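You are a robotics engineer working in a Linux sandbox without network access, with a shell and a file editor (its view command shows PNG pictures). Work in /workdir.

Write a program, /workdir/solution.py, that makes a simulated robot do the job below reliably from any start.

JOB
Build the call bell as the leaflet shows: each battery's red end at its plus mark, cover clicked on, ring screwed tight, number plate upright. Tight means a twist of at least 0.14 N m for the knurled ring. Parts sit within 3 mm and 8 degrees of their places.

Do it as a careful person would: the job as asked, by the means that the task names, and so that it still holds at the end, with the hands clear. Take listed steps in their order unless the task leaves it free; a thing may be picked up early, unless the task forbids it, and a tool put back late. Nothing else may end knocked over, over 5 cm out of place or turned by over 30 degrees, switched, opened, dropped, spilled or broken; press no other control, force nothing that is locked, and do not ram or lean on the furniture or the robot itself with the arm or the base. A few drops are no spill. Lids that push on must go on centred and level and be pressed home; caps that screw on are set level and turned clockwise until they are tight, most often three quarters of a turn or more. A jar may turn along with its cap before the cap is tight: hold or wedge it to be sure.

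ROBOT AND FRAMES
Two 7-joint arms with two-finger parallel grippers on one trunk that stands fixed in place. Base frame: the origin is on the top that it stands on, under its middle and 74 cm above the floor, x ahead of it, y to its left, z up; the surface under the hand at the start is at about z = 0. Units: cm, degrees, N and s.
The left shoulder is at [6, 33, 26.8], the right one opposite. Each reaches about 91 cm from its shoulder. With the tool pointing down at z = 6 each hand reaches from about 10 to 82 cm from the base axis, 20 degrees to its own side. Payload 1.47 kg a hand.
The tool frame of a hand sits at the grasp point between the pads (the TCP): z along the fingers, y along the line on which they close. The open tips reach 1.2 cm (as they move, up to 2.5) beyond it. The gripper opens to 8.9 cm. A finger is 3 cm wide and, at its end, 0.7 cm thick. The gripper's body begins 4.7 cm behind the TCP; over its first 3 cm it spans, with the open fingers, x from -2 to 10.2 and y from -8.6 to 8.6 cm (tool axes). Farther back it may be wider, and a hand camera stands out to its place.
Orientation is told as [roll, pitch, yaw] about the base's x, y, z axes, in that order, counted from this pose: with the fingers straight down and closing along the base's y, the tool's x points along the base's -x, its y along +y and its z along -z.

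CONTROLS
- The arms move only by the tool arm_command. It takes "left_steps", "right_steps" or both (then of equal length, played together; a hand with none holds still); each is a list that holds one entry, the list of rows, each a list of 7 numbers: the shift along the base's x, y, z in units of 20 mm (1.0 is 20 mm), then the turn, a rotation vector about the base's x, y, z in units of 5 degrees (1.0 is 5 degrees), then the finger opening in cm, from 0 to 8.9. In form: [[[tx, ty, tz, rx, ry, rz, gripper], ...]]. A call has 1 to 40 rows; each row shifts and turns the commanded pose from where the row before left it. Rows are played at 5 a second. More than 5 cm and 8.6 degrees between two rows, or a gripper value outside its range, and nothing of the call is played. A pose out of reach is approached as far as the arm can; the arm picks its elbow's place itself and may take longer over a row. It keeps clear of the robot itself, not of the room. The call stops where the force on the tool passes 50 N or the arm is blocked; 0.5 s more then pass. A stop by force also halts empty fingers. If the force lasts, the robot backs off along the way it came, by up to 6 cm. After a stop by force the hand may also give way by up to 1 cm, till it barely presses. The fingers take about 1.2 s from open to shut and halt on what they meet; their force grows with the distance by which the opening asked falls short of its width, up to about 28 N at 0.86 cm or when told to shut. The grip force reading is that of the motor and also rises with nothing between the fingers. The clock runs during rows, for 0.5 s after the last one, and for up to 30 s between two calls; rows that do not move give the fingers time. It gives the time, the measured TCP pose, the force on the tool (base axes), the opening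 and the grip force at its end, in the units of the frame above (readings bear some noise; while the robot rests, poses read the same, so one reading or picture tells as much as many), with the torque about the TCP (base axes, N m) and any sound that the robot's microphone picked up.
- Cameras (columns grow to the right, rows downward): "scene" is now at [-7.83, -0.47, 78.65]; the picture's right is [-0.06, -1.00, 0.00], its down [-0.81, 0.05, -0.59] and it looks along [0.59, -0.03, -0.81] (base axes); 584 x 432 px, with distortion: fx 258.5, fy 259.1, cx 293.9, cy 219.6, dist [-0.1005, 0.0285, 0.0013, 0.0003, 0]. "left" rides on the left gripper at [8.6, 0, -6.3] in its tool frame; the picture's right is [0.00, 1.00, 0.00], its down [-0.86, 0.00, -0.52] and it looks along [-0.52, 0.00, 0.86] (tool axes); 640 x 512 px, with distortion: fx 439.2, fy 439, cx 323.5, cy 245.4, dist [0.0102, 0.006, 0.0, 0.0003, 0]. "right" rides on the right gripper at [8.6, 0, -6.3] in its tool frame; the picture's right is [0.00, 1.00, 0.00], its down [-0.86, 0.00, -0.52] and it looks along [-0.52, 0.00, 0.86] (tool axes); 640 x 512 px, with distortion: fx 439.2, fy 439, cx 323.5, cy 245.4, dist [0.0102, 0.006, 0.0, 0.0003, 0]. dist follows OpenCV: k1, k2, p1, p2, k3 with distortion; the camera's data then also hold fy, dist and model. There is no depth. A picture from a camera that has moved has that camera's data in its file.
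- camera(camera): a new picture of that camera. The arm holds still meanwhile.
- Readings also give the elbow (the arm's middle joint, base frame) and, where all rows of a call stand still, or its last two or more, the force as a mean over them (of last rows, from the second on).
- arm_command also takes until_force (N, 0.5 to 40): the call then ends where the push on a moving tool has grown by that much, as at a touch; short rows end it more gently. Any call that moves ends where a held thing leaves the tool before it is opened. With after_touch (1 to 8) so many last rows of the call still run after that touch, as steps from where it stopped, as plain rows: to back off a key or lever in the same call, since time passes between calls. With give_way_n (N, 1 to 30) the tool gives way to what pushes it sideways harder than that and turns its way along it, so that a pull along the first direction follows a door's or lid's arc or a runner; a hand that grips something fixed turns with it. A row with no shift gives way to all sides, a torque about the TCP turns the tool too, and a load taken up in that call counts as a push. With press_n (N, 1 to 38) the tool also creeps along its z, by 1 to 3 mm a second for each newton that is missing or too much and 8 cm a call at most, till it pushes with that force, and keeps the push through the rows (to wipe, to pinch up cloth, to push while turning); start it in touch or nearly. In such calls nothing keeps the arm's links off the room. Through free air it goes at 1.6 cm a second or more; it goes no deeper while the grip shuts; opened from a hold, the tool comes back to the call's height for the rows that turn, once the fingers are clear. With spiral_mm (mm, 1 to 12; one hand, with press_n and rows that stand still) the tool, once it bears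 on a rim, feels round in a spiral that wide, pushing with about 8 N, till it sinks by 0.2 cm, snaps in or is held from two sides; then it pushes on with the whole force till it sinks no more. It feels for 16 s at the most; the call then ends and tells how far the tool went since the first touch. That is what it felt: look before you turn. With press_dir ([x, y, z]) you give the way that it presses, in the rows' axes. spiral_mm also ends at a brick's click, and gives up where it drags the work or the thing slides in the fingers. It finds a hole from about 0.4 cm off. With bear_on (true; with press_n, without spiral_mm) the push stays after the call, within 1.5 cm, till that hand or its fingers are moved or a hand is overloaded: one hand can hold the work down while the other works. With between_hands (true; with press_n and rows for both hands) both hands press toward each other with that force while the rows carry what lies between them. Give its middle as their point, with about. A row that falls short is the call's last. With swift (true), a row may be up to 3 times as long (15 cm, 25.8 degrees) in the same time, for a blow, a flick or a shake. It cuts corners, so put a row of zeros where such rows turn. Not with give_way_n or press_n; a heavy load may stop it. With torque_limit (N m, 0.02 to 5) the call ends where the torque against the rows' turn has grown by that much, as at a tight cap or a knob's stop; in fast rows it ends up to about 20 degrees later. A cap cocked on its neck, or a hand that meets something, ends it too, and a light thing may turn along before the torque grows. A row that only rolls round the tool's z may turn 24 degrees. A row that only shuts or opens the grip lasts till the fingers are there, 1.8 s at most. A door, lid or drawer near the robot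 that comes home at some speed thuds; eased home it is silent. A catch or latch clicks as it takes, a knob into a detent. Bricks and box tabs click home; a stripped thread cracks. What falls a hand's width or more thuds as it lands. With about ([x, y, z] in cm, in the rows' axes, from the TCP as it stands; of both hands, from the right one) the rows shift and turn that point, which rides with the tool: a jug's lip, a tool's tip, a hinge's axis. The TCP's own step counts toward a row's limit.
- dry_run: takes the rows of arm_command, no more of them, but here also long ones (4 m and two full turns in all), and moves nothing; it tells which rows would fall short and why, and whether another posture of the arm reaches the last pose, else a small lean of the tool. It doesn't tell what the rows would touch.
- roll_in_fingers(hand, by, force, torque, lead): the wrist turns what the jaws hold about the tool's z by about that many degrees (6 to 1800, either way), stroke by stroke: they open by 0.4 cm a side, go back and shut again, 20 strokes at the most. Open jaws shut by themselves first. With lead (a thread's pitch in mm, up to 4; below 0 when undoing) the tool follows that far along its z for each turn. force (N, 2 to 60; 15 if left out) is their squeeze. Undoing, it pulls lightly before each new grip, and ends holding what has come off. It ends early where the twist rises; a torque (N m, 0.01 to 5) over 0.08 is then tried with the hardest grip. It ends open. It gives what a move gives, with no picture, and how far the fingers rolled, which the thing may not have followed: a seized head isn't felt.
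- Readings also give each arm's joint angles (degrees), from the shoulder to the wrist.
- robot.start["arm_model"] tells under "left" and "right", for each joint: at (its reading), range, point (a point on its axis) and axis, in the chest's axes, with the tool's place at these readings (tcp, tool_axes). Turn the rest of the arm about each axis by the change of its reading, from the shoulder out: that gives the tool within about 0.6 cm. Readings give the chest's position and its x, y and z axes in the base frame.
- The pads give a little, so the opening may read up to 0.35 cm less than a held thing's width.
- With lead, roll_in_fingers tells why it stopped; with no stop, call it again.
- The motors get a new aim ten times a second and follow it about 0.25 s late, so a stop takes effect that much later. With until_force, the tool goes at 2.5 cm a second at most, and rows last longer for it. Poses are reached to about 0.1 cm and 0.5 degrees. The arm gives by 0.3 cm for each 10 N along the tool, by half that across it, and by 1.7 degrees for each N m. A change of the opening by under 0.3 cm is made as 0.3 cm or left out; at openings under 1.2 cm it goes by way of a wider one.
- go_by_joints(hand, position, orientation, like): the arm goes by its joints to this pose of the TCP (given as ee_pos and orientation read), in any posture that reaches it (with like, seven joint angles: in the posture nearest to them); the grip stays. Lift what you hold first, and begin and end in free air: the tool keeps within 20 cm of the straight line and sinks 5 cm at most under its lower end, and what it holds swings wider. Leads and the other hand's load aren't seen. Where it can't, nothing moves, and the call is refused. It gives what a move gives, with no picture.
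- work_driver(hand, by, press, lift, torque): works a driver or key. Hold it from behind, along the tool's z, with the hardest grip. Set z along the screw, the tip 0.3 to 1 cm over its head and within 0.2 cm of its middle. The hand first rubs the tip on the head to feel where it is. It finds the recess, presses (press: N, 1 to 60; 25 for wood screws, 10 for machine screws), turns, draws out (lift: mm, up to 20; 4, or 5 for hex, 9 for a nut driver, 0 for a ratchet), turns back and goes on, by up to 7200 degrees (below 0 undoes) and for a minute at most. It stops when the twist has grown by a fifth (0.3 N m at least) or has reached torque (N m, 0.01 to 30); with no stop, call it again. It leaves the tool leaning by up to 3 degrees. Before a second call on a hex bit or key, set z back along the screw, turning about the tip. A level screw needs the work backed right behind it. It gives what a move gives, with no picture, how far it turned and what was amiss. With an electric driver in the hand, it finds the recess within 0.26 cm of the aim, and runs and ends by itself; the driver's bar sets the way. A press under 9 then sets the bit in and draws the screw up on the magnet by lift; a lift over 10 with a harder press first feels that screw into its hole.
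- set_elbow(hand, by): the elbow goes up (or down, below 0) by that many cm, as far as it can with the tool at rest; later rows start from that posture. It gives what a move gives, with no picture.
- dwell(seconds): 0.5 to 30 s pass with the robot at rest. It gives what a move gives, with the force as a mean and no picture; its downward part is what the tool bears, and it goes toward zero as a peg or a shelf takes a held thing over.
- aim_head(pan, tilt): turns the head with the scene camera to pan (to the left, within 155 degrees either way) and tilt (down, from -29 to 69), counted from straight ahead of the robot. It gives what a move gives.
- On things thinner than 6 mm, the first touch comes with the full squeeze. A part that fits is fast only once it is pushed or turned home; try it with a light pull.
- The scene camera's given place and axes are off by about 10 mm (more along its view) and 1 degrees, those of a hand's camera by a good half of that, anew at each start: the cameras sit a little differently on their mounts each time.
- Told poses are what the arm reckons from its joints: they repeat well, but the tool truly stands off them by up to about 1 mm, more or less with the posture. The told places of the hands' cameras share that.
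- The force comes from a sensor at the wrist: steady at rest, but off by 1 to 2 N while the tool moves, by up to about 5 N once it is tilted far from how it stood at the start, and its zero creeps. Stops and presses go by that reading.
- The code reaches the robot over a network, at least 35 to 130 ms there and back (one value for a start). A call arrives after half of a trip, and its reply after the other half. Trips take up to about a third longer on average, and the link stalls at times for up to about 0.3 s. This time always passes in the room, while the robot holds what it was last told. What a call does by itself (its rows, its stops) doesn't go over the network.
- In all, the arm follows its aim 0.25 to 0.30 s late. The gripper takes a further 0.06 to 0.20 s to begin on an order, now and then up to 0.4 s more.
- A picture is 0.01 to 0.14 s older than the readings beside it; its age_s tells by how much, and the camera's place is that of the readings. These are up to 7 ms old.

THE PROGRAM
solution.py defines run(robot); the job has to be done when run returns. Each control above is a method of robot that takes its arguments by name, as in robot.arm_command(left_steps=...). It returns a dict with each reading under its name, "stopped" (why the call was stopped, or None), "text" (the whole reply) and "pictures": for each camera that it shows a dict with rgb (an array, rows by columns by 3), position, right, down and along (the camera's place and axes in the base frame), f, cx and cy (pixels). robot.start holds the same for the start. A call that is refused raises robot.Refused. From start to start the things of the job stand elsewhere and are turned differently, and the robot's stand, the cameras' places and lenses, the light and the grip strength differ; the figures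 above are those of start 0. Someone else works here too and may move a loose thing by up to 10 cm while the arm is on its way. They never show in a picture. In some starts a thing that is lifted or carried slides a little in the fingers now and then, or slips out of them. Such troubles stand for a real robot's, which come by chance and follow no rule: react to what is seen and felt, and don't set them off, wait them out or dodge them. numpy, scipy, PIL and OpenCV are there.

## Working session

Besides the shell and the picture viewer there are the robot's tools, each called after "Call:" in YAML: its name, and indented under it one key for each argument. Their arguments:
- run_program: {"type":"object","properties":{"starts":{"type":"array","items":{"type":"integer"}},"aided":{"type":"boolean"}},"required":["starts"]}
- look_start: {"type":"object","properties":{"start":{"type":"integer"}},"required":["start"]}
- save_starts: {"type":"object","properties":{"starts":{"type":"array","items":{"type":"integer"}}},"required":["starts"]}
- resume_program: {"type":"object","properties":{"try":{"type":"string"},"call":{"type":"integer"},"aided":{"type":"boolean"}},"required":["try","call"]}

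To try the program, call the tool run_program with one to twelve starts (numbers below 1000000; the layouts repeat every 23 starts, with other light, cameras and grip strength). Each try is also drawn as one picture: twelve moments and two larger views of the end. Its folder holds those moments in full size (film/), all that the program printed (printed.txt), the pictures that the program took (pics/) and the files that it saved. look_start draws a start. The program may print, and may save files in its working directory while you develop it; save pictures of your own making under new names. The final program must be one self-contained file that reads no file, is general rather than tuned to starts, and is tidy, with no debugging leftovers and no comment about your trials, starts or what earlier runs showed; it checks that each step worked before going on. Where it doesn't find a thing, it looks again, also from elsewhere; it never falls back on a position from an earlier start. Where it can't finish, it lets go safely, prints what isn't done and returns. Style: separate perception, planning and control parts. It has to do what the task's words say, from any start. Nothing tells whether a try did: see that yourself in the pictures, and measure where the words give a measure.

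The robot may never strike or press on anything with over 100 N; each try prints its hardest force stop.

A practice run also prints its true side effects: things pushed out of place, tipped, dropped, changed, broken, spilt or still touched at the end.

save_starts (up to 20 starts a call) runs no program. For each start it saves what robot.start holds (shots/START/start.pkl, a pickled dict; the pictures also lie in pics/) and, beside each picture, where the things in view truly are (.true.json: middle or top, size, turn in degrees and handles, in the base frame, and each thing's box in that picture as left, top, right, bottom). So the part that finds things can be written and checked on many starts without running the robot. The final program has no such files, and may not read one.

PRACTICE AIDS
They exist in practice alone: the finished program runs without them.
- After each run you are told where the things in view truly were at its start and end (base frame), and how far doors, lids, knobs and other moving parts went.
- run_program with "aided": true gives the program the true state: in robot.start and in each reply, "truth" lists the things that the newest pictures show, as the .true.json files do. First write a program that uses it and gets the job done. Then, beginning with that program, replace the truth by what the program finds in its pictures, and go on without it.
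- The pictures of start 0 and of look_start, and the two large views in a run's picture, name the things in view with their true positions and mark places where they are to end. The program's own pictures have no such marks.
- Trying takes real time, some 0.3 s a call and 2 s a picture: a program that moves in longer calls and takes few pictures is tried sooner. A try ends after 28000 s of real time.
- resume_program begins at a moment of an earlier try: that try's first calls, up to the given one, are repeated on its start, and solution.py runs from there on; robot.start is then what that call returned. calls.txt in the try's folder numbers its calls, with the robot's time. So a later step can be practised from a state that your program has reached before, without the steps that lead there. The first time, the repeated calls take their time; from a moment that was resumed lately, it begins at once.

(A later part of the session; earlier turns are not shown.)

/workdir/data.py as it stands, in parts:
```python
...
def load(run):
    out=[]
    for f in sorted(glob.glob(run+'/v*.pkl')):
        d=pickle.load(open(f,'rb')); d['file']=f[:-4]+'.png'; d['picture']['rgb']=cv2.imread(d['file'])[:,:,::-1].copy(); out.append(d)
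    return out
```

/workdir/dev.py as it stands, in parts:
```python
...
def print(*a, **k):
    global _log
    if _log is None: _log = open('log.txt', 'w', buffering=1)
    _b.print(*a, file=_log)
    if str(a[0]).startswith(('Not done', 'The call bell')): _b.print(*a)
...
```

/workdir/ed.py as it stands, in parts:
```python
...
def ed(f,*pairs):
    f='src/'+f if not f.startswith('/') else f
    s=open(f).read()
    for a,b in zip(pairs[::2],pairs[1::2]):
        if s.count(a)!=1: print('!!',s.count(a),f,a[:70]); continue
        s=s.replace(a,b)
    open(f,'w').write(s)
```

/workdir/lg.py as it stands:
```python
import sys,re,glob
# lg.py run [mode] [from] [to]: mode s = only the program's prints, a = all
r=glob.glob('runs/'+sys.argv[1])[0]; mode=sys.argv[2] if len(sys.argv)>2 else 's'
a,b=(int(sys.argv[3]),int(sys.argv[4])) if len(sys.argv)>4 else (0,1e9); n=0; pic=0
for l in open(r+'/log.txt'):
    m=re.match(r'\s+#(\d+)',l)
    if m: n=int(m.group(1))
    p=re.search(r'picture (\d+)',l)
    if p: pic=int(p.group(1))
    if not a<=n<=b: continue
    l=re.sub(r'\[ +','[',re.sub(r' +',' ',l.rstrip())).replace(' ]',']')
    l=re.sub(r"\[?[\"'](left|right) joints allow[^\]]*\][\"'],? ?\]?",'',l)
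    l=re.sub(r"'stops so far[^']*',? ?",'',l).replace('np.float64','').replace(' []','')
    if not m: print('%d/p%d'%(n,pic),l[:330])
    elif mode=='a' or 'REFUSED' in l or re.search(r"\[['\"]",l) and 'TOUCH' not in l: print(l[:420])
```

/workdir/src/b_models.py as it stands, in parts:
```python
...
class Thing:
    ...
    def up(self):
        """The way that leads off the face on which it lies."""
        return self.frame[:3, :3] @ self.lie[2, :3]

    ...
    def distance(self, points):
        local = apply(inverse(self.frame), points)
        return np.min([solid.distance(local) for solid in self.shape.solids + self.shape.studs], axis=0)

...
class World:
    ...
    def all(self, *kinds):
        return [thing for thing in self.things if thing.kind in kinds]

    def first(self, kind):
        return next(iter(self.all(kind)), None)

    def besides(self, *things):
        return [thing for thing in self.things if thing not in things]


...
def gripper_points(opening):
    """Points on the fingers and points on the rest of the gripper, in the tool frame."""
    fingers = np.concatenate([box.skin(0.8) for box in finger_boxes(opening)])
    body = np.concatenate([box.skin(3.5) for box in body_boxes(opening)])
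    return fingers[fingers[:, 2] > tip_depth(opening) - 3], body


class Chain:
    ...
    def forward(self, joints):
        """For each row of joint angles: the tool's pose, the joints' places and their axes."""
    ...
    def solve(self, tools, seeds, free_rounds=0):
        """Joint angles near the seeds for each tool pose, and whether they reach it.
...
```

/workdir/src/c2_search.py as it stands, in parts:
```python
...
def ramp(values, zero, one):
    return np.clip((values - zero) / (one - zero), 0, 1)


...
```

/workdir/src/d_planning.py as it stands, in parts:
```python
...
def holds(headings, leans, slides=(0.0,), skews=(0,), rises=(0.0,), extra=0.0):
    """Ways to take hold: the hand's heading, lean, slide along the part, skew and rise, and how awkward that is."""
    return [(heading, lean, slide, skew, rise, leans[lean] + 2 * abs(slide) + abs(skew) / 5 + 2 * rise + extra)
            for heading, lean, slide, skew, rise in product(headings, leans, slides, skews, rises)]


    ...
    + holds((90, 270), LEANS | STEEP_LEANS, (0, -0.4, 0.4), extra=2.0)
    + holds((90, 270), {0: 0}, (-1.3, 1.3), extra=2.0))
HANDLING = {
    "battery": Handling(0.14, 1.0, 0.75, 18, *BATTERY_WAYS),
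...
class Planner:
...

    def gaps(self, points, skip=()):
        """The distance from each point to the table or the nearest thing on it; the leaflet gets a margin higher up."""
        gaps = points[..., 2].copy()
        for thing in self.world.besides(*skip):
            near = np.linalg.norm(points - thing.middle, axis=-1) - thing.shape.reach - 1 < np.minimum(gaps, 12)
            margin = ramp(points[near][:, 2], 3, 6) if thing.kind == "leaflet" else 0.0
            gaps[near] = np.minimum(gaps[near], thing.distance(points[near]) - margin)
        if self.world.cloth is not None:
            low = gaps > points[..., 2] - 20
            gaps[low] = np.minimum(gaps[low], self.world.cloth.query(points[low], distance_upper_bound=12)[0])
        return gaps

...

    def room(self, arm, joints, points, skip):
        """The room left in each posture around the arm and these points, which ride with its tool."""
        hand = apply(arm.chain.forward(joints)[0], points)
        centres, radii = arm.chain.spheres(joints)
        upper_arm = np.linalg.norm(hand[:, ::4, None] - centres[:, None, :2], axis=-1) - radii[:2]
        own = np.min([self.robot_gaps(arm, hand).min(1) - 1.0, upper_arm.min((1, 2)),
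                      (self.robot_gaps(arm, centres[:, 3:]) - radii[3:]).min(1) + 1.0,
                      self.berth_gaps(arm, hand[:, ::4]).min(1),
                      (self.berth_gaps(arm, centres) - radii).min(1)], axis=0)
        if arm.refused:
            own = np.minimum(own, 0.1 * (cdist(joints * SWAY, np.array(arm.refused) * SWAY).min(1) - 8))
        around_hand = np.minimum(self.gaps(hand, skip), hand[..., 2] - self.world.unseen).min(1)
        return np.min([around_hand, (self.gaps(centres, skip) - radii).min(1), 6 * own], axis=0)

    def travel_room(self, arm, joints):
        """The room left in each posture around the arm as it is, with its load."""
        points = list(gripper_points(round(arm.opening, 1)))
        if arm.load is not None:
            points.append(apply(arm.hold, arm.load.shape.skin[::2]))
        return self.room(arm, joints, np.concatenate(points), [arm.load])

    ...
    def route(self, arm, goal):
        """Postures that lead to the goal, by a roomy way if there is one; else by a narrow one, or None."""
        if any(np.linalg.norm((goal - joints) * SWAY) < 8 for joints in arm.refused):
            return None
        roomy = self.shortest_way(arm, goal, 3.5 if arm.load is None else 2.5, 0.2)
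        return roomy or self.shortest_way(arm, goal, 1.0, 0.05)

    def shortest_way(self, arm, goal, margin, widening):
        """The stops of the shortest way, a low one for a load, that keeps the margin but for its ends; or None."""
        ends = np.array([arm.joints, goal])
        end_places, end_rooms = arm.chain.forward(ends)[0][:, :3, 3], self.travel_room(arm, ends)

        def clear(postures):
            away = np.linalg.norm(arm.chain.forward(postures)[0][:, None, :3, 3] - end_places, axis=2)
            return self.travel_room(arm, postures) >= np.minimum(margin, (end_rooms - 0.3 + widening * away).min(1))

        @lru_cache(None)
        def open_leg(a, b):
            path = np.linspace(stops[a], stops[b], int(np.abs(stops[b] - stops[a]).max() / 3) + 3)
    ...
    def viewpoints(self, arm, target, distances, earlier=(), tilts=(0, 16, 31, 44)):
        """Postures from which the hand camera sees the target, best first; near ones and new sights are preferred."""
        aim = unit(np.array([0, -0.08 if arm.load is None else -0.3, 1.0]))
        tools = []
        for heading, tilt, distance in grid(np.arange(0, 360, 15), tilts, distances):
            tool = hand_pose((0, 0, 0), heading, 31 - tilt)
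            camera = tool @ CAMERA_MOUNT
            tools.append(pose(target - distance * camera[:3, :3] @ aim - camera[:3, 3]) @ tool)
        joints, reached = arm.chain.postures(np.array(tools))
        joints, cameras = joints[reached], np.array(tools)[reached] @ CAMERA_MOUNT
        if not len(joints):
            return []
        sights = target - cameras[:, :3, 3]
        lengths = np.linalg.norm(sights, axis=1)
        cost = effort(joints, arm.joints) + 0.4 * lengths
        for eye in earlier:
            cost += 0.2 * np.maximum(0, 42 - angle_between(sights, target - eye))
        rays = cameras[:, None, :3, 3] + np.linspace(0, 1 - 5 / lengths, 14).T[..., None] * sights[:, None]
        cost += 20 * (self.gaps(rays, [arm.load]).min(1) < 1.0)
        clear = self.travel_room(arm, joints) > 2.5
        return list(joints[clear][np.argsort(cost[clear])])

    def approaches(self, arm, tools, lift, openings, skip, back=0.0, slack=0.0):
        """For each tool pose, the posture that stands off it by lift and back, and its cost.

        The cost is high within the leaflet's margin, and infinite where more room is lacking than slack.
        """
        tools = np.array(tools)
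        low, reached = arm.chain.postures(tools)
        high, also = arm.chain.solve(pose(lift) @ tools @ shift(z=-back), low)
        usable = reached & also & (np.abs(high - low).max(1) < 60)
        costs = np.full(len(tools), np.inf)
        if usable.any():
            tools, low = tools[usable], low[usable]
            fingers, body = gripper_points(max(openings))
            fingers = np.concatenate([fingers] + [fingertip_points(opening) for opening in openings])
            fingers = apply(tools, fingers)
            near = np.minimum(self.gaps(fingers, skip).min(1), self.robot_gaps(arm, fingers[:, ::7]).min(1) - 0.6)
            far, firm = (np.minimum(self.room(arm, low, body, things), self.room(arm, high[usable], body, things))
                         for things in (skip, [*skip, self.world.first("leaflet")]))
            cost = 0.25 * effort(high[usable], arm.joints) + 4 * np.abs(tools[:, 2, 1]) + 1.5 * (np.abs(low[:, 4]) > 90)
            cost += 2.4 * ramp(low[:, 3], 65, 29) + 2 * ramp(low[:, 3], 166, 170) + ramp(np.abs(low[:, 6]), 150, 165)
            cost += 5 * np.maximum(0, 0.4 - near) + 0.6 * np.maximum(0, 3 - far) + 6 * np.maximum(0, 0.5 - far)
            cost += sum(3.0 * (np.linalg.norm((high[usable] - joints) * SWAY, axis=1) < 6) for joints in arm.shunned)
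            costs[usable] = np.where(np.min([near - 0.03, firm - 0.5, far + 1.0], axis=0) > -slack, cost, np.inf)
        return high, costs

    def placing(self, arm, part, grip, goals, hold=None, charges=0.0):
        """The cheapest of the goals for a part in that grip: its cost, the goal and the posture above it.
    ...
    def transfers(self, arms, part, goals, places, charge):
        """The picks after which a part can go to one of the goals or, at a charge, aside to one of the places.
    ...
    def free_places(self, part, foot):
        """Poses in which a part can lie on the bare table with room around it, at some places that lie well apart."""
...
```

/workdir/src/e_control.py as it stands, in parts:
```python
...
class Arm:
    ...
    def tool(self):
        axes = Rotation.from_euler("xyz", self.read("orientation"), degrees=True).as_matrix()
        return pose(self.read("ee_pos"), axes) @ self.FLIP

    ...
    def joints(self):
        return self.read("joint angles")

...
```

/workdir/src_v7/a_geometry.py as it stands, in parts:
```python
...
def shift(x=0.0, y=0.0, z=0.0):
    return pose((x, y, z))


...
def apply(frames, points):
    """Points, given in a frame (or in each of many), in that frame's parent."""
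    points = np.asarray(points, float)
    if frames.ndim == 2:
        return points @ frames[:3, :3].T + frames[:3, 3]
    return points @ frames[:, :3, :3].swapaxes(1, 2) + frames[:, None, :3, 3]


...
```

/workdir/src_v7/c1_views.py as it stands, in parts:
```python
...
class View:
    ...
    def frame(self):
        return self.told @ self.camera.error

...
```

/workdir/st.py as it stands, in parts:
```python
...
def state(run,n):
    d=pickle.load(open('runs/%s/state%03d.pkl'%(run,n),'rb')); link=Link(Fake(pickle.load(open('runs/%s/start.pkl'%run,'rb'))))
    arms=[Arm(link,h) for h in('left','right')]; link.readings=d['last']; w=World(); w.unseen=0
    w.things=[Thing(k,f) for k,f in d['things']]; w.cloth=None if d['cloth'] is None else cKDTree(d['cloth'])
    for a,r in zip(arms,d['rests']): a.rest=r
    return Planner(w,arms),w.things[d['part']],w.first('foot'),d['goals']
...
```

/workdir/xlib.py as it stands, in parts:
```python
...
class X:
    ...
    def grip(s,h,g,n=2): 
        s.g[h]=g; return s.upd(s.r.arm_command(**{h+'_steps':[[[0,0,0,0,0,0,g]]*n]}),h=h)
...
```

```bash
cd /workdir && cat > e50.py <<'EOF'
from st import *
P,part,foot,goals=state('033_start142',70); arm=P.arms[0]
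pl=P.transfers(P.arms,part,goals,P.free_places(part,foot),6); g=pl[0].grip
arm.link.readings=dict(arm.link.readings,left_grip_width=1.4); arm.load,arm.grip,arm.hold=part,g,g.hold
q0=arm.chain.solve((shift(z=2.8)@part.frame@g.grasp)[None],pl[0].joints)[0][0]
arm.link.readings['left_joint angles']=q0
c,goal,q=P.placing(arm,part,g,goals,g.hold); print(c)
stops=[q0]+P.route(arm,q); cov=P.world.first('cover')
for a,b in zip(stops,stops[1:]):
    for j in np.linspace(a,b,5)[:-1]:
        t=arm.chain.forward(j)[0][0]; f,body=gripper_points(1.4)
        print(t[:3,3],j.round(), 'room %.1f body %.1f cover %.1f load %.1f fingers %.1f'%(P.travel_room(arm,j[None])[0],P.gaps(apply(t,body),[part]).min(),cov.distance(apply(t,body)).min(),P.gaps(apply(t@g.hold,part.shape.skin),[part]).min(),P.gaps(apply(t,f),[part]).min()))
EOF
python e50.py; python st.py 033_start142:103
```

```text
5.390331300290342
[9.03 2.1  5.81] [  60.    9.    2.  142.   39.   63. -154.] room -7.5 body 3.8 cover 6.4 load 2.8 fingers 2.9
[10.24  2.53  5.73] [  59.   10.    2.  141.   35.   64. -135.] room -0.2 body 3.3 cover 5.4 load 2.6 fingers 2.6
[11.53  3.01  5.65] [  58.   11.    2.  139.   31.   66. -115.] room 1.7 body 2.8 cover 5.0 load 2.2 fingers 1.7
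[12.9   3.52  5.57] [ 58.  12.   1. 138.  27.  67. -96.] room 1.5 body 2.6 cover 3.5 load 1.7 fingers 1.5
[14.36  4.07  5.52] [ 57.  13.   1. 136.  24.  68. -76.] room 1.3 body 2.4 cover 2.9 load 1.1 fingers 1.7
[15.89  4.65  5.48] [ 57.  14.   1. 134.  20.  69. -57.] room -0.9 body -0.9 cover 2.8 load -0.3 fingers 1.5
[17.51  5.27  5.48] [ 56.  14.   1. 133.  16.  70. -37.] room -0.9 body -0.9 cover 3.0 load -0.5 fingers 1.3
[19.19  5.91  5.51] [ 55.  15.   0. 131.  12.  71. -18.] room -0.3 body 0.0 cover 1.2 load -0.4 fingers 1.3
[20.95  6.58  5.58] [ 55.  16.   0. 129.   8.  72.   2.] room -0.4 body 1.0 cover 1.0 load -0.4 fingers 1.6
[22.77  7.27  5.71] [ 54.  17.  -0. 128.   4.  73.  21.] room -0.4 body 2.8 cover 2.8 load -0.4 fingers 1.6
[24.64  7.98  5.88] [ 53.  18.  -0. 126.   1.  74.  41.] room -0.2 body 3.0 cover 3.0 load -0.4 fingers 1.7
[26.58  8.71  6.12] [ 53.  18.  -1. 125.  -3.  75.  60.] room 0.3 body 3.8 cover 3.8 load 0.2 fingers 2.2
[28.55  9.45  6.43] [ 52.  19.  -1. 123.  -7.  76.  80.] room 2.0 body 3.7 cover 4.3 load 1.8 fingers 2.7
[29.56  9.83  6.61] [ 52.  20.  -1. 122.  -9.  77.  90.] room 1.7 body 3.9 cover 4.7 load 1.7 fingers 2.8
[30.57 10.21  6.8 ] [ 51.  20.  -1. 121. -11.  77.  99.] room 1.8 body 3.9 cover 5.6 load 1.5 fingers 2.3
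[31.6  10.59  7.02] [ 51.  20.  -1. 121. -13.  78. 109.] room 1.7 body 3.9 cover 7.1 load 1.5 fingers 2.2
[32.63 10.97  7.26] [ 51.  21.  -1. 120. -15.  78. 119.] room 1.4 body 3.6 cover 7.8 load 1.4 fingers 1.9
[33.66 11.36  7.51] [ 51.  21.  -2. 119. -17.  79. 129.] room 1.6 body 3.5 cover 8.4 load 1.8 fingers 1.6
[34.7  11.75  7.79] [ 50.  22.  -2. 118. -19.  79. 138.] room 2.0 body 4.0 cover 8.6 load 2.0 fingers 2.1
[35.75 12.13  8.09] [ 50.  22.  -2. 117. -21.  80. 148.] room 2.3 body 4.6 cover 9.1 load 2.4 fingers 2.3
033_start142:103 battery places 7 [[38.0, 28.0], [30.0, 26.0], [40.0, 2.0], [46.0, 28.0], [54.0, 30.0], [62.0, 30.0], [46.0, -2.0]]
left 154 [6.04 1.33 0.69] 108 {'near': 2, 'hand': 2, 'own': 0, 'berth': 0, 'ik': 0, 'ik2': 0, 'upper': 0, 'armown': 0, 'armberth': 0, 'arm': 0}
right 154 [6.04 1.33 0.69] 108 {'near': 2, 'hand': 2, 'own': 0, 'berth': 0, 'ik': 0, 'ik2': 0, 'upper': 0, 'armown': 0, 'armberth': 0, 'arm': 0}
left 564 [6.04 1.33 0.69] 108 {'near': 11, 'hand': 9, 'own': 1, 'berth': 1, 'ik': 1, 'ik2': 1, 'upper': 1, 'armown': 1, 'armberth': 1, 'arm': 1}
right 564 [6.04 1.33 0.69] 108 {'near': 11, 'hand': 9, 'own': 1, 'berth': 1, 'ik': 1, 'ik2': 1, 'upper': 1, 'armown': 1, 'armberth': 1, 'arm': 1}
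[] 2.8
```

```bash
cd /workdir && cat > p1.py <<'EOF'
from ed import ed
ed('d_planning.py',
'''    def gaps(self, points, skip=()):
        """The distance from each point to the table or the nearest thing on it; the leaflet gets a margin higher up."""
        gaps = points[..., 2].copy()
        for thing in self.world.besides(*skip):
            near = np.linalg.norm(points - thing.middle, axis=-1) - thing.shape.reach - 1 < np.minimum(gaps, 12)
            margin = ramp(points[near][:, 2], 3, 6) if thing.kind == "leaflet" else 0.0
            gaps[near] = np.minimum(gaps[near], thing.distance(points[near]) - margin)
''','''    def gaps(self, points, skip):
        """The distance from each point to the table or the nearest thing on it."""
        return np.minimum(self.low_gaps(points, skip), self.leaflet_gaps(points))

    def leaflet_gaps(self, points):
        """The distance from each point to the leaflet, which gets a margin higher up."""
        leaflet = self.world.first("leaflet")
        return leaflet.distance(points) - ramp(points[..., 2], 3, 6) if leaflet else np.full(points.shape[:-1], 12.0)

    def low_gaps(self, points, skip):
        """The distance from each point to the table or the nearest thing on it but for the leaflet."""
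        gaps = points[..., 2].copy()
        for thing in self.world.besides(*skip, self.world.first("leaflet")):
            near = np.linalg.norm(points - thing.middle, axis=-1) - thing.shape.reach - 1 < np.minimum(gaps, 12)
            gaps[near] = np.minimum(gaps[near], thing.distance(points[near]))
''',
'''    def room(self, arm, joints, points, skip):
        """The room left in each posture around the arm and these points, which ride with its tool."""
''','''    def rooms(self, arm, joints, points, skip):
        """The room left in each posture around the arm and these points, which ride with its tool.

        It is told three times: towards the low things, towards the leaflet and towards the robot itself.
        """
''',
'''        around_hand = np.minimum(self.gaps(hand, skip), hand[..., 2] - self.world.unseen).min(1)
        return np.min([around_hand, (self.gaps(centres, skip) - radii).min(1), 6 * own], axis=0)

    def travel_room(self, arm, joints):
        """The room left in each posture around the arm as it is, with its load."""
''','''        everything, radii = np.concatenate([hand, centres], 1), np.r_[np.zeros(len(points)), radii]
        low = np.minimum((self.low_gaps(everything, skip) - radii).min(1), hand[..., 2].min(1) - self.world.unseen)
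        return np.c_[low, (self.leaflet_gaps(everything) - radii).min(1), 6 * own]

    def travel_rooms(self, arm, joints):
        """The rooms left in each posture around the arm as it is, with its load."""
''',
'''return self.room(arm, joints, np.concatenate(points)''','''return self.rooms(arm, joints, np.concatenate(points)''',
'''self.travel_room(arm, ends)''','''self.travel_rooms(arm, ends)''',
'''            return self.travel_room(arm, postures) >= np.minimum(margin, (end_rooms - 0.3 + widening * away).min(1))
''','''            needed = np.minimum(margin, (end_rooms - 0.3 + widening * away[..., None]).min(1))
            return (self.travel_rooms(arm, postures) >= needed).all(1)
''',
'''self.travel_room(arm, joints) > 2.5''','''self.travel_rooms(arm, joints).min(1) > 2.5''',
'''            far, firm = (np.minimum(self.room(arm, low, body, things), self.room(arm, high[usable], body, things))
                         for things in (skip, [*skip, self.world.first("leaflet")]))
''','''            rooms = np.minimum(self.rooms(arm, low, body, skip), self.rooms(arm, high[usable], body, skip))
            far, firm = rooms.min(1), rooms[:, [0, 2]].min(1)
''',
'''    + holds((90, 270), {0: 0}, (-1.3, 1.3), extra=2.0))''',
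'''    + holds((90, 270), {0: 0}, (-1.3, 1.3), extra=2.0)
    + holds((90, 270), {55: 5.5, 59: 6}, (-0.25, -0.5), (0, -8, 8, -15, 15), extra=2.0))''')
EOF
python p1.py; ./build.sh; sed -i 's/P.travel_room(arm,j\[None\])\[0\]/P.travel_rooms(arm,j[None])[0].min()/' e50.py; python e50.py | awk 'NR%2==0'; python st.py 033_start142:103 033_start133:030; grep -l travel_room *.py
```

```text
[7.72 4.4  5.52] [ 29.  32.  -1. 166. -88. -54. -22.] room 0.1 body 3.6 cover 8.6 load 2.8 fingers 2.8
[9.36 5.91 7.52] [ 24.  27.  -2. 165. -99. -54. -15.] room 1.6 body 5.0 cover 9.2 load 4.5 fingers 4.7
[10.82  8.21  8.97] [  18.   23.   -3.  164. -109.  -54.   -8.] room 5.4 body 6.5 cover 10.8 load 5.4 fingers 5.5
[ 9.75  6.14 12.11] [  25.   13.   -2.  164. -108.  -56.    3.] room 5.6 body 9.8 cover 12.4 load 8.6 fingers 8.7
[ 7.72  4.4  15.52] [  32.    4.   -1.  165. -106.  -58.   13.] room 6.2 body 13.2 cover 15.5 load 12.5 fingers 12.6
[10.81  3.03 14.14] [  31.    4.   -1.  164. -102.  -53.    8.] room 1.9 body 11.5 cover 13.7 load 10.6 fingers 10.6
[14.09  1.96 12.94] [ 30.   4.  -1. 162. -98. -48.   2.] room 7.7 body 9.3 cover 11.6 load 7.6 fingers 8.7
[17.49  1.21 11.91] [ 30.   4.  -1. 161. -95. -43.  -3.] room 5.6 body 7.7 cover 9.9 load 5.4 fingers 6.4
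[20.95  0.8  11.06] [ 29.   4.  -1. 160. -91. -39.  -9.] room 5.2 body 7.3 cover 8.2 load 5.1 fingers 5.2
[24.42  0.71 10.38] [ 29.   4.  -1. 158. -87. -34. -14.] room 4.3 body 7.0 cover 7.0 load 4.3 fingers 5.0
[27.83  0.97  9.84] [ 28.   4.  -1. 157. -83. -29. -20.] room 3.7 body 6.5 cover 6.5 load 3.7 fingers 4.5
[31.12  1.54  9.45] [ 28.   4.  -1. 155. -79. -24. -25.] room 4.0 body 6.5 cover 6.5 load 3.7 fingers 4.9
[34.25  2.41  9.18] [ 27.   4.  -1. 154. -75. -20. -31.] room 5.3 body 6.5 cover 6.5 load 5.1 fingers 6.0
[37.17  3.55  9.01] [ 27.   4.  -1. 152. -71. -15. -36.] room 5.2 body 5.7 cover 7.9 load 5.0 fingers 6.1
[39.83  4.92  8.93] [ 26.   4.  -1. 151. -67. -10. -42.] room 4.5 body 5.6 cover 10.0 load 4.5 fingers 5.4
[42.2   6.49  8.92] [ 26.   4.  -1. 150. -63.  -5. -48.] room 3.6 body 5.6 cover 9.8 load 3.6 fingers 4.6
[44.25  8.21  8.95] [ 25.   4.  -1. 148. -59.  -1. -53.] room 3.4 body 5.5 cover 10.0 load 3.4 fingers 4.4
[47.33 11.9   9.1 ] [ 24.   4.  -0. 145. -51.   9. -64.] room 3.6 body 6.2 cover 11.8 load 3.3 fingers 3.9
[49.01 15.59  9.3 ] [ 23.   4.  -0. 143. -44.  18. -75.] room 3.7 body 6.8 cover 14.3 load 3.8 fingers 3.7
[49.36 18.88  9.52] [ 22.   4.  -0. 140. -36.  28. -86.] room 5.0 body 6.9 cover 16.6 load 5.1 fingers 5.0
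[48.54 21.46  9.78] [ 21.   4.  -0. 137. -28.  37. -97.] room 6.0 body 7.7 cover 18.1 load 5.8 fingers 6.1
[46.81 23.08 10.19] [  20.    5.    0.  134.  -20.   47. -108.] room 6.2 body 8.8 cover 19.0 load 6.0 fingers 6.2
[44.45 23.62 10.87] [  18.    5.    0.  131.  -12.   56. -119.] room 6.6 body 9.0 cover 20.0 load 6.4 fingers 7.1
[41.77 23.1  11.99] [  17.    5.    0.  128.   -5.   66. -130.] room 7.4 body 10.0 cover 21.6 load 7.2 fingers 8.3
[39.02 21.65 13.72] [  16.    5.    1.  126.    3.   75. -141.] room 8.4 body 11.0 cover 22.1 load 8.1 fingers 9.1
[36.42 19.5  16.18] [  15.    5.    1.  123.   11.   85. -152.] room 10.1 body 13.1 cover 21.7 load 10.1 fingers 10.4
[34.12 16.99 19.46] [  14.    5.    1.  120.   19.   94. -163.] room 13.7 body 16.1 cover 21.9 load 13.7 fingers 13.8
[35.49 16.48 17.06] [  14.   12.    1.  116.   19.   94. -163.] room 11.4 body 13.6 cover 20.3 load 11.4 fingers 11.5
[36.63 16.02 14.35] [  14.   19.    1.  112.   19.   94. -163.] room 8.7 body 10.9 cover 18.6 load 8.7 fingers 8.8
[37.5  15.62 11.36] [  14.   26.    1.  108.   19.   94. -163.] room 5.8 body 8.2 cover 17.1 load 5.8 fingers 5.9
033_start142:103 battery places 7 [[38.0, 28.0], [30.0, 26.0], [40.0, 2.0], [46.0, 28.0], [54.0, 30.0], [62.0, 30.0], [46.0, -2.0]]
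left 154 [6.04 1.33 0.69] 108 {'near': 2, 'hand': 2, 'own': 0, 'berth': 0, 'ik': 0, 'ik2': 0, 'upper': 0, 'armown': 0, 'armberth': 0, 'arm': 0}
right 154 [6.04 1.33 0.69] 108 {'near': 2, 'hand': 2, 'own': 0, 'berth': 0, 'ik': 0, 'ik2': 0, 'upper': 0, 'armown': 0, 'armberth': 0, 'arm': 0}
left 604 [6.04 1.33 0.69] 108 {'near': 24, 'hand': 15, 'own': 7, 'berth': 7, 'ik': 7, 'ik2': 7, 'upper': 7, 'armown': 7, 'armberth': 7, 'arm': 7}
right 604 [6.04 1.33 0.69] 108 {'near': 24, 'hand': 15, 'own': 7, 'berth': 7, 'ik': 7, 'ik2': 7, 'upper': 7, 'armown': 7, 'armberth': 7, 'arm': 7}
[('left', np.float64(22.2)), ('left', np.float64(23.4)), ('right', np.float64(23.7)), ('right', np.float64(25.0))] 3.1
e50.py
p1.py
solution.pyTraceback (most recent call last):
  File "/workdir/st.py", line 22, in <module>
    r,n=a.split(':'); P,part,foot,goals=state(r,int(n)); pl=P.free_places(part,foot); print(a,part.kind,'places',len(pl)//8,[p[:2,3].round().tolist() for p in pl[::8]])
                                        ~~~~~^^^^^^^^^^
  File "/workdir/st.py", line 7, in state
    d=pickle.load(open('runs/%s/state%03d.pkl'%(run,n),'rb')); link=Link(Fake(pickle.load(open('runs/%s/start.pkl'%run,'rb'))))
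                  ~~~~^^^^^^^^^^^^^^^^^^^^^^^^^^^^^^^^^^^^^^
FileNotFoundError: [Errno 2] No such file or directory: 'runs/033_start133/state030.pkl'
```

```bash
cd /workdir && python sc.py 033_start133 | cut -c1-200 | head -12; python sc.py 033_start143 | cut -c1-200 | head -24; python lg.py 033_start143 a 30 72 | grep -v picture | cut -c1-250
```

```text
26/p9 bat (4.7 9.3 1.8) y-99 t0 s76/75 plan 7.9 [there is no way to get hold of it]
34/p11 bat (4.7 9.3 1.8) y-99 t0 s76/80 plan 10.2 chk0.90 held l-17 w1.36 i270 pl1.9 touch1.03 touchcpu0.0>-0.05
73/p17 bat (30.9 22.8 2.7) y127 t4 s73/78 pressed0.02
86/p19 bat (30.9 22.8 2.6) y126 t0 s75/73
90/p21 bat (13.0 21.6 0.7) y6 t0 s80/71 plan 8.8 chk0.95 held l17 w1.36 i208 pl2.5 touch0.65 touchcpu0.0>-0.01
124/p27 bat (32.9 24.1 2.5) y-55 t0 s76/80 pressed0.02
135/p29 bat (33.0 24.2 2.6) y-55 t3 s77/72
140/p31 cov (18.6 0.5 2.1) y60 t0 s79/75 plan 1.6 chk0.98 held l-0 w5.61 i381 pl2.0 touch0.19
164/p37 cov (31.9 23.4 2.7) y-145 t0 s76/63 pressed0.04
175/p39 cov (32.0 23.4 2.6) y-145 t1 s76/83
179/p41 mod (40.1 28.8 2.1) y-56 t0 s81/70 plan 3.2 chk0.90 held l12 w3.87 i463 pl1.2 touch0.70 touchcpu0.0>0.07

30/p12 bat (16.4 -34.2 0.7) y172 t0 s84/78 plan 9.0 chk0.96 [the fingers met something on the way down]
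47/p15 bat (16.4 -34.3 0.7) y172 t0 s82/81 plan 11.4 chk0.92 [the right arm fell short]
61/p18 bat (16.4 -34.2 0.7) y172 t0 s83/78 plan 12.0 chk0.95 [the right arm fell short]
76/p21 bat (16.4 -34.3 0.7) y172 t0 s82/78 plan 12.2 chk0.95 held r44 w1.4 i220 pl2.5 touch0.49 touchcpu0.0>-0.05
117/p27 bat (20.3 -0.2 2.4) y-142 t0 s78/75 pressed0.01
130/p29 bat (20.2 -0.1 2.4) y-142 t0 s76/76
134/p31 bat (12.4 -23.0 0.7) y-59 t0 s85/70 plan 13.8 chk0.95 held r-17 w1.4 i312 pl2.5 [there is no clear way for the right arm] pl5.0 touch0.63 touchcpu0.0>-0.02
184/p37 bat (18.5 2.0 2.4) y38 t0 s72/75 pressed0.01
195/p39 bat (18.5 2.0 2.3) y38 t0 s79/73
199/p41 cov (30.9 -24.2 2.0) y-160 t0 s80/80 plan 2.0 chk0.99 held r-12 w6.41 i410 pl0.4 touch0.13
232/p47 cov (19.4 0.9 2.6) y-52 t0 s82/81 pressed-0.01
245/p49 cov (19.4 0.9 2.5) y-52 t0 s82/81
249/p51 mod (20.9 17.1 2.0) y91 t0 s76/74 plan 1.1 chk0.92 held r0 w3.92 i418 pl0.2 touch0.48 touchcpu0.0>-0.03
277/p57 mod (24.0 -4.9 2.5) y168 t0 s70/79
282/p59 but (32.9 26.4 1.7) y-149 t0 s78/55 plan 0.8 chk0.77 held r0 w3.17 i363 pl0.4 touch0.01
310/p65 but (24.0 -4.9 3.7) y104 t0 s76/77
314/p67 rin (29.0 18.1 2.0) y131 t0 s80/82 plan 1.1 chk0.17 [the ring is no longer where it was]
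322/p70 rin (23.8 21.7 2.1) y168 t0 s80/81 plan 0.9 chk0.91 held r-0 w5.53 i422 pl0.4 touch-0.05
346/p76 rin (23.9 -5.0 3.0) y-106 t0 s79/72 st210:0.00 st210:0.00 st210:0.00 st210:0.23
387/p82 pla (35.4 17.8 4.0) y-92 t0 s82/70 plan 3.1 chk0.79 held r-0 w0.49 i272 pl1.1 touch0.98 touchcpu0.0>-0.03
412/p88 pla (17.6 -5.1 4.4) y128 t0 s80/64 [The call bell is built.]
30/p12  level 0.95 0.95 tilt 0.1
30/p12 locate battery [16.4 -34.25 0.72] yaw 172.3 tilt 0.0 [0.84 0.78]
30/p12  misfit 34.33 -1.68 46.2
30/p12  misfit 36.31 -1.68 133.8
30/p12 plans [('right', (9.0), 1.5), ('right', (10.0), 2.5), ('right', (10.2), 2.5), ('right', (12.1), 3.0)]
 #31 t68 cpu2.0 ar r [20.15, -27.25, 17.31] [-0.1, -12.8, -120.1] F [0.0, 0.0, 0.3] Mz 0.0 w 2.32
 #32 t71 cpu0.4 go r [54.6, -36.87, 34.37] [22.2, 56.0, -145.5] F [0.3, -0.1, 0.1] Mz -0.01 w 2.32 q [-19, -27, 16, 144, 81, 15, -95] dq 1
 #33 t74 cpu0.0 go r [30.88, -57.56, 17.88] [4.8, 6.1, 132.4] F [0.0, 0.1, 0.3] Mz -0.01 w 2.32 q [-73, 5, 35, 120, 169, -51, -164] dq 0
 #34 t75 cpu0.0 go r [17.8, -34.37, 8.81] [0.3, -25.1, 172.2] F [0.0, -0.2, 0.1] Mz -0.03 w 2.32 q [-74, 13, 73, 150, 168, -52, -162] dq 1
35/p13  check battery 0.96 [0.06 -0.02 -0. -0.01 -0.07 -0.07]
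 #36 t77 cpu0.0 ar r [16.67, -34.4, 5.89] [-0.1, -24.8, 172.2] F [0.0, 0.0, 0.1] Mz 0.0 w 2.32 {'until_force': 12}
 #37 t78 cpu0.0 ar r [16.69, -34.4, 5.9] [0.0, -24.7, 172.2] F [0.1, 0.0, 0.1] Mz 0.0 w 2.32 {'until_force': 12}
 #38 t79 cpu0.0 ar r [16.69, -34.4, 5.9] [0.0, -24.7, 172.2] F [0.0, -0.1, 0.2] Mz -0.01 w 2.32 {'until_force': 12}
 #39 t82 cpu0.0 ar r [16.69, -34.36, 5.63] [-0.1, -24.7, 172.2] F [-0.1, -0.2, 0.1] Mz -0.01 w 2.32 {'until_force': 5}
 #40 t83 cpu0.0 ar r [16.69, -34.36, 5.63] [-0.1, -24.7, 172.2] F [-0.1, -0.2, 0.2] Mz -0.01 w 2.32
40/p13 battery: the fingers met something on the way down
 #41 t85 cpu0.7 go r [17.85, -34.32, 8.75] [0.3, -25.2, 172.2] F [-0.2, -0.2, -0.2] Mz -0.02 w 2.32 q [-81, 23, 84, 151, 159, -54, -149] dq 13
 #42 t87 cpu0.0 go r [41.48, -47.96, 13.31] [21.6, 26.3, -177.2] F [0.2, 0.0, 0.2] Mz -0.03 w 2.32 q [-41, -6, 40, 148, 121, -19, -124] dq 5
 #43 t89 cpu0.0 go r [54.54, -36.88, 34.47] [22.4, 55.9, -145.5] F [0.0, -0.2, 0.2] Mz 0.01 w 2.32 q [-18, -27, 16, 144, 80, 14, -94] dq 1
 #44 t92 cpu0.0 go r [17.99, -39.81, 10.83] [-0.2, 31.0, -75.3] F [0.0, -0.1, 0.0] Mz -0.01 w 2.32 q [-47, -34, -3, 168, 11, 74, -160] dq 3
 #46 t95 cpu0.3 go r [20.2, -27.88, 17.35] [-0.2, -13.0, -119.8] F [-0.1, 0.0, -0.2] Mz 0.0 w 2.32 q [29, -60, 0, 168, -6, 84, -29] dq 0
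47/p15  level 0.95 0.97 tilt 0.2
47/p15 locate battery [16.38 -34.26 0.71] yaw 172.4 tilt 0.0 [0.82 0.81]
47/p15  misfit 34.34 -1.69 46.1
47/p15  misfit 36.32 -1.69 133.9
47/p15 plans [('right', (11.4), 3.9), ('right', (12.0), 1.5), ('right', (12.0), 1.5), ('right', (12.2), 3.0)]
 #48 t103 cpu5.7 ar r [20.22, -27.9, 17.38] [-0.2, -13.0, -119.8] F [-0.2, -0.1, 0.1] Mz 0.01 w 2.92
 #49 t106 cpu0.1 go r [54.6, -36.89, 34.45] [21.8, 56.1, -145.5] F [0.2, 0.0, 0.0] Mz -0.02 w 2.92 q [-17, -27, 14, 144, 80, 15, -94] dq 2
 #50 t108 cpu0.0 go r [17.85, -34.16, 8.72] [0.0, -24.9, -175.4] F [-0.3, -0.2, 0.1] Mz -0.03 w 2.92 q [-69, 14, 75, 151, 165, -52, -165] dq 1
51/p16  check battery 0.92 [0.01 0.02 -0. -0.01 -0.06 -0.03]
 #52 t110 cpu0.0 ar r [16.98, -34.19, 6.94] [-0.1, -25.0, -175.9] F [-0.2, -0.1, 0.1] Mz -0.01 w 2.92 {'until_force': 12} ["right hand out of reach, approached as far as the arm can: row 5 (row 5: the arm would meet the robot's body; short by 0.5 cm 
 #53 t110 cpu0.0 ar r [17.0, -34.19, 6.94] [-0.1, -25.0, -175.9] F [-0.4, 0.0, 0.2] Mz 0.0 w 2.92 {'until_force': 12} ["right hand out of reach, approached as far as the arm can: row 1 (row 1: the arm would meet the robot's body; short by 0.6 cm and 
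 #54 t111 cpu0.0 ar r [16.99, -34.19, 6.94] [-0.1, -25.0, -175.9] F [-0.2, 0.1, 0.1] Mz 0.0 w 2.92 {'until_force': 12} ["right hand out of reach, approached as far as the arm can: row 1 (row 1: the arm would meet the robot's body; short by 0.6 cm and
 #55 t112 cpu0.0 ar r [17.0, -34.19, 6.94] [-0.1, -25.0, -175.9] F [-0.1, 0.0, 0.3] Mz -0.01 w 2.92 ["right hand out of reach, approached as far as the arm can: row 1 (row 1: the arm would meet the robot's body; short by 1.2 cm and 0.0 degrees)"]
55/p16 battery: the right arm fell short
 #56 t114 cpu0.7 go r [17.88, -34.19, 8.75] [0.0, -24.9, -175.4] F [-0.4, 0.1, -0.1] Mz -0.01 w 2.92 q [-74, 19, 81, 151, 160, -53, -158] dq 7
 #57 t115 cpu0.0 go r [41.55, -47.9, 13.32] [21.6, 26.3, -177.2] F [0.3, 0.4, 0.1] Mz -0.03 w 2.92 q [-38, -6, 36, 148, 120, -19, -123] dq 3
 #58 t118 cpu0.0 go r [17.77, -39.69, 10.81] [0.3, 31.0, -74.9] F [0.0, 0.0, -0.1] Mz 0.0 w 2.92 q [-48, -35, -3, 169, 11, 75, -161] dq 3
 #60 t122 cpu0.3 go r [20.04, -27.78, 17.37] [0.1, -13.2, -120.0] F [-0.1, 0.1, 0.3] Mz -0.01 w 2.92 q [30, -60, 1, 168, -6, 84, -29] dq 0
61/p18  level 0.93 0.94 tilt 0.3
61/p18 locate battery [16.4 -34.25 0.73] yaw 172.4 tilt 0.0 [0.83 0.78]
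61/p18  misfit 34.33 -1.67 46.1
61/p18  misfit 36.31 -1.67 133.9
61/p18 plans [('right', (12.0), 1.5), ('right', (12.1), 3.0), ('right', (13.2), 2.5), ('right', (16.0), 2.5)]
 #62 t126 cpu2.5 ar r [20.03, -27.8, 17.35] [0.0, -13.2, -120.0] F [-0.1, -0.1, 0.2] Mz -0.01 w 2.32
 #63 t128 cpu0.1 go r [54.52, -36.85, 34.36] [22.4, 55.7, -145.3] F [0.2, 0.0, -0.1] Mz -0.01 w 2.32 q [-16, -27, 14, 144, 79, 14, -94] dq 1
 #64 t130 cpu0.0 go r [41.41, -48.19, 13.61] [22.2, 26.2, -176.9] F [0.1, 0.0, 0.4] Mz -0.01 w 2.32 q [-40, -7, 39, 148, 121, -19, -125] dq 5
 #65 t132 cpu0.0 go r [17.86, -34.41, 8.76] [0.4, -24.8, 172.2] F [-0.3, -0.3, 0.0] Mz -0.03 w 2.32 q [-75, 13, 73, 151, 168, -51, -162] dq 1
66/p19  check battery 0.95 [0.03 -0.01 -0. -0.02 -0.12 -0.12]
 #67 t134 cpu0.0 ar r [16.67, -34.35, 6.21] [-0.2, -25.0, 172.4] F [0.0, 0.0, 0.2] Mz -0.01 w 2.32 {'until_force': 12} ["right hand out of reach, approached as far as the arm can: row 6 (row 6: the arm would meet the robot's body; short by 0.3 cm and
 #68 t134 cpu0.0 ar r [16.7, -34.35, 6.22] [-0.2, -25.0, 172.4] F [-0.1, -0.1, 0.3] Mz -0.01 w 2.32 {'until_force': 12} ["right hand out of reach, approached as far as the arm can: row 1 (row 1: the arm would meet the robot's body; short by 0.4 cm an
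 #69 t135 cpu0.0 ar r [16.69, -34.35, 6.22] [-0.2, -25.0, 172.4] F [-0.1, -0.2, 0.3] Mz -0.02 w 2.32 {'until_force': 12} ["right hand out of reach, approached as far as the arm can: row 1 (row 1: the arm would meet the robot's body; short by 0.4 cm a
 #70 t136 cpu0.0 ar r [16.69, -34.35, 6.22] [-0.2, -25.0, 172.4] F [-0.1, 0.0, 0.1] Mz -0.01 w 2.32 ["right hand out of reach, approached as far as the arm can: row 1 (row 1: the arm would meet the robot's body; short by 0.4 cm and 0.0 degrees)"]
70/p19 battery: the right arm fell short
 #71 t138 cpu0.7 go r [17.83, -34.21, 8.78] [0.2, -24.8, -175.4] F [-0.1, 0.0, 0.5] Mz -0.03 w 2.32 q [-76, 23, 85, 152, 157, -54, -152] dq 12
 #72 t139 cpu0.0 go r [41.48, -48.13, 13.59] [21.9, 26.3, -177.0] F [0.3, 0.3, 0.3] Mz -0.06 w 2.32 q [-37, -6, 35, 148, 121, -19, -125] dq 3
```

```bash
cd /workdir && grep -n "travel_room\b" solution.py | head -3; export OMP_NUM_THREADS=1 OPENBLAS_NUM_THREADS=1; (python sim.py 2 5 0 1 3 4 6 7 8 9 10 > o1.txt 2>&1 &  python sim.py 14 18 11 12 13 15 16 17 19 20 21 22 > o2.txt 2>&1; wait); cat o1.txt o2.txt | cut -c1-260
```

```text
 2 ok bat:l25 bat:r25F cov:r12 mod:r24 but:r0 rin:r12 pla:r0 legs 110 short [array([ 119.,  -38.,  -84.,   81.,  -39.,  101., -151.])] 27s
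 5 ok bat:r17F bat:r25F cov:r12 mod:r0 but:r0 rin:r0 pla:r12 legs 129 short  30s
 0 ok bat:l25 bat:l25 cov:l0 mod:l0 but:l0 rin:l35 pla:l24 legs 99 short  23s
 1 ok bat:l17 bat:l25 cov:l0 mod:l0 but:l0 rin:l24 pla:l24 legs 88 short  26s
 3 ok bat:l25 bat:l25 cov:l0 mod:l0 but:l12 rin:l0 pla:l0 legs 86 short  25s
 4 ok bat:l25 bat:l44 cov:l0 mod:l0 but:l0 rin:l0 pla:l0 legs 90 short  28s
 6 ok bat:l25 bat:l25 cov:l0 mod:l12 but:l0 rin:l0 pla:l12 legs 85 short  21s
 7 ok bat:l25 bat:l17F cov:l0 mod:l0 but:l24 rin:l0 pla:l0 legs 98 short [array([ -79.,   10.,   90.,   87.,   -9.,  107., -166.])] 23s
 8 ok bat:l25 bat:l17 cov:l0 mod:l0 but:l12 rin:l0 pla:l12 legs 100 short  26s
 9 ok bat:l25 bat:l44 cov:l0 mod:l0 but:l0 rin:l12 pla:l0 legs 92 short  30s
10 ok bat:l25 bat:l25 cov:l0 mod:l0 but:l0 rin:l0 pla:l0 legs 99 short  25s
14 ok bat:l17F battery: there is no way to get hold of it bat:l17F cov:l12 mod:l12 but:l12 rin:l12 pla:l0 legs 141 short [array([  68.,  -35.,  -77.,  170.,  -64.,   38., -128.]), array([  77.,  -47.,  -82.,  170.,  -73.,   49., -132.])] 100s
18 ok bat:l17F bat:l17F cov:l0 mod:l12 but:l12 rin:l12 pla:r12 legs 123 short  39s
11 ok bat:l25 bat:l25 cov:l0 mod:l0 but:l0 rin:l0 pla:l0 legs 88 short  24s
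12 ok bat:l44 bat:l17 cov:l0 mod:l0 but:l35 rin:l0 pla:l12 legs 91 short  26s
13 ok bat:l25 bat:l0 aside bat:l25 cov:l0 mod:l0 but:l0 rin:l12 pla:l12 legs 96 short  31s
15 ok bat:l25 bat:l25 cov:l0 mod:l12 but:l0 rin:l0 pla:l12 legs 93 short  23s
16 ok bat:l25 bat:l24 aside bat:l17 cov:l0 mod:l0 but:l12 rin:l0 pla:l0 legs 101 short  33s
17 ok bat:l25 bat:l25 cov:l0 mod:l0 but:l12 rin:l0 pla:l12 legs 93 short  25s
19 ok bat:l25 bat:l25 cov:l0 mod:l12 but:l0 rin:l0 pla:l0 legs 90 short  23s
20 ok bat:l25 bat:l25 cov:l0 mod:l0 but:l0 rin:l0 pla:l0 legs 86 short  26s
21 ok bat:l25 bat:l25 cov:l0 mod:l0 but:l0 rin:l0 pla:l0 legs 90 short  27s
22 ok bat:l34 bat:l25 cov:l0 mod:l0 but:l12 rin:l0 pla:l12 legs 92 short  29s
```

```bash
cd /workdir && python lg.py 033_start133 a 25 40 | grep -v picture | cut -c1-220; cat > e51.py <<'EOF'
from st import *
r,n=sys.argv[1].split(':')
P,part,foot,goals=state(r,int(n))
pl=P.transfers(P.arms,part,goals,P.free_places(part,foot),6)
for p in pl[:6]:
    p.arm.link.readings[p.arm.hand+'_grip_width']=p.grip.wide; t=time.time()
    s=P.route(p.arm,p.joints); print(p.arm.hand,round(p.cost,1),p.joints.round(),P.travel_rooms(p.arm,np.array([p.arm.joints,p.joints])).round(1).tolist(),s and len(s),round(time.time()-t,1))
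EOF
python e51.py 033_start133:26
```

```text
 #25 t47 cpu0.0 go l [4.51, 9.1, 13.26] [-0.1, -0.2, 105.0] F [0.0, 0.2, 0.0] Mz 0.0 w 8.89 q [92, -42, 2, 168, 2, 54, 17] dq 2
26/p9  level 0.74 0.86 tilt 0.5
26/p9 locate battery [4.73 9.33 1.78] yaw -98.6 tilt 0.0 [0.76 0.75]
26/p9  refit battery board [0.97 0.75] [0.16 -0.1 0. 0. 0.01 -0.04]
26/p9  board [13.07 7.45 0.48] -141.50569508477486
26/p9  misfit 29.60 -0.62 135.3
26/p9  misfit 32.27 -0.62 44.7
26/p9 plans [('left', (7.9), 2.0), ('left', (14.1), 6.4), ('left', (14.6), 3.0), ('left', (17.3), 3.7)]
 #27 t52 cpu2.6 ar l [4.53, 9.06, 13.3] [0.0, -0.1, 105.0] F [0.1, 0.2, 0.2] Mz 0.0 w 2.31
 #28 t56 cpu2.7 ar l [4.53, 9.07, 13.29] [0.0, -0.1, 105.0] F [0.0, 0.3, 0.2] Mz 0.0 w 3.43
 #29 t60 cpu2.3 ar l [4.53, 9.06, 13.29] [0.0, -0.1, 105.0] F [0.0, 0.1, 0.2] Mz 0.0 w 2.31
 #30 t68 cpu7.0 ar l [4.53, 9.06, 13.28] [0.0, -0.1, 105.0] F [0.2, 0.2, 0.2] Mz 0.0 w 3.43
30/p9 battery: there is no way to get hold of it
 #31 t72 cpu2.9 go l [4.77, 8.98, 13.37] [0.1, -0.1, 105.0] F [-0.2, 0.2, 0.3] Mz 0.0 w 3.43 q [91, -42, 2, 168, 2, 54, 17] dq 1
 #33 t74 cpu0.2 go l [7.53, 10.08, 13.0] [0.0, -13.0, -164.9] F [0.1, 0.3, -0.4] Mz 0.0 w 3.43 q [54, -48, 23, 170, 34, 62, 66] dq 0
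34/p11  level 0.85 0.90 tilt 0.6
34/p11 locate battery [4.72 9.3 1.81] yaw -98.6 tilt 0.0 [0.76 0.8]
34/p11  refit battery board [0.76 0.88] [0.01 -0.05 0.01 0. 0.01 -0.08]
34/p11  board [13.08 7.39 0.48] -141.5823851004433
34/p11  misfit 29.62 -0.59 135.4
34/p11  misfit 32.29 -0.59 44.6
34/p11 plans [('left', (10.2), 4.4), ('left', (11.0), 4.4), ('left', (11.5), 3.9), ('left', (12.6), 6.8)]
 #35 t81 cpu5.9 ar l [7.53, 10.07, 13.0] [0.1, -13.0, -165.1] F [-0.1, 0.5, -0.5] Mz 0.01 w 2.93
 #36 t82 cpu0.5 go l [9.56, 9.48, 15.16] [0.2, -13.0, -165.2] F [0.3, 0.2, -0.4] Mz 0.0 w 2.93 q [48, -48, 23, 166, 32, 66, 63] dq 0
 #37 t85 cpu0.0 go l [13.59, -7.16, 26.19] [51.1, -40.2, -162.6] F [1.3, 0.6, 2.0] Mz -0.17 w 2.93 q [79, -37, -2, 161, 100, 19, 25] dq 2
 #38 t87 cpu0.0 go l [7.11, 9.67, 12.05] [0.2, -17.0, -110.5] F [0.2, 0.4, 0.8] Mz -0.02 w 2.93 q [116, -26, -30, 156, 169, -31, -14] dq 0
 #39 t88 cpu0.0 go l [4.99, 10.15, 9.91] [0.2, -17.0, -110.6] F [0.4, 0.2, 0.9] Mz -0.03 w 2.93 q [120, -24, -27, 159, 167, -26, -7] dq 0
40/p12  check battery 0.90 [-0.03 -0.01 -0. 0.09 -0.01 -0.19]
left 7.9 [112. -23. -15. 160. 167. -26.  10.] [[8.3, 20.0, 6.5], [4.7, 22.4, 10.6]] 5 1.0
left 14.1 [145. -50. -45. 170. 128. -34.  24.] [[8.4, 20.0, 6.5], [4.6, 21.3, 10.5]] None 1.8
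left 14.6 [114. -22. -16. 159. 166. -25.  11.] [[8.3, 20.0, 6.5], [4.7, 22.2, 8.5]] 5 2.1
left 17.3 [126. -33. -16. 169. 141. -22.  46.] [[8.3, 20.0, 6.5], [4.6, 22.3, 2.9]] 5 1.9
left 18.4 [132. -33. -19. 170. 135. -23.  54.] [[8.3, 20.0, 6.5], [4.6, 22.0, 6.5]] None 1.9
left 22.1 [154. -55. -50. 170. 118. -40.  34.] [[8.4, 20.0, 6.5], [4.6, 20.7, 15.5]] None 1.9
```

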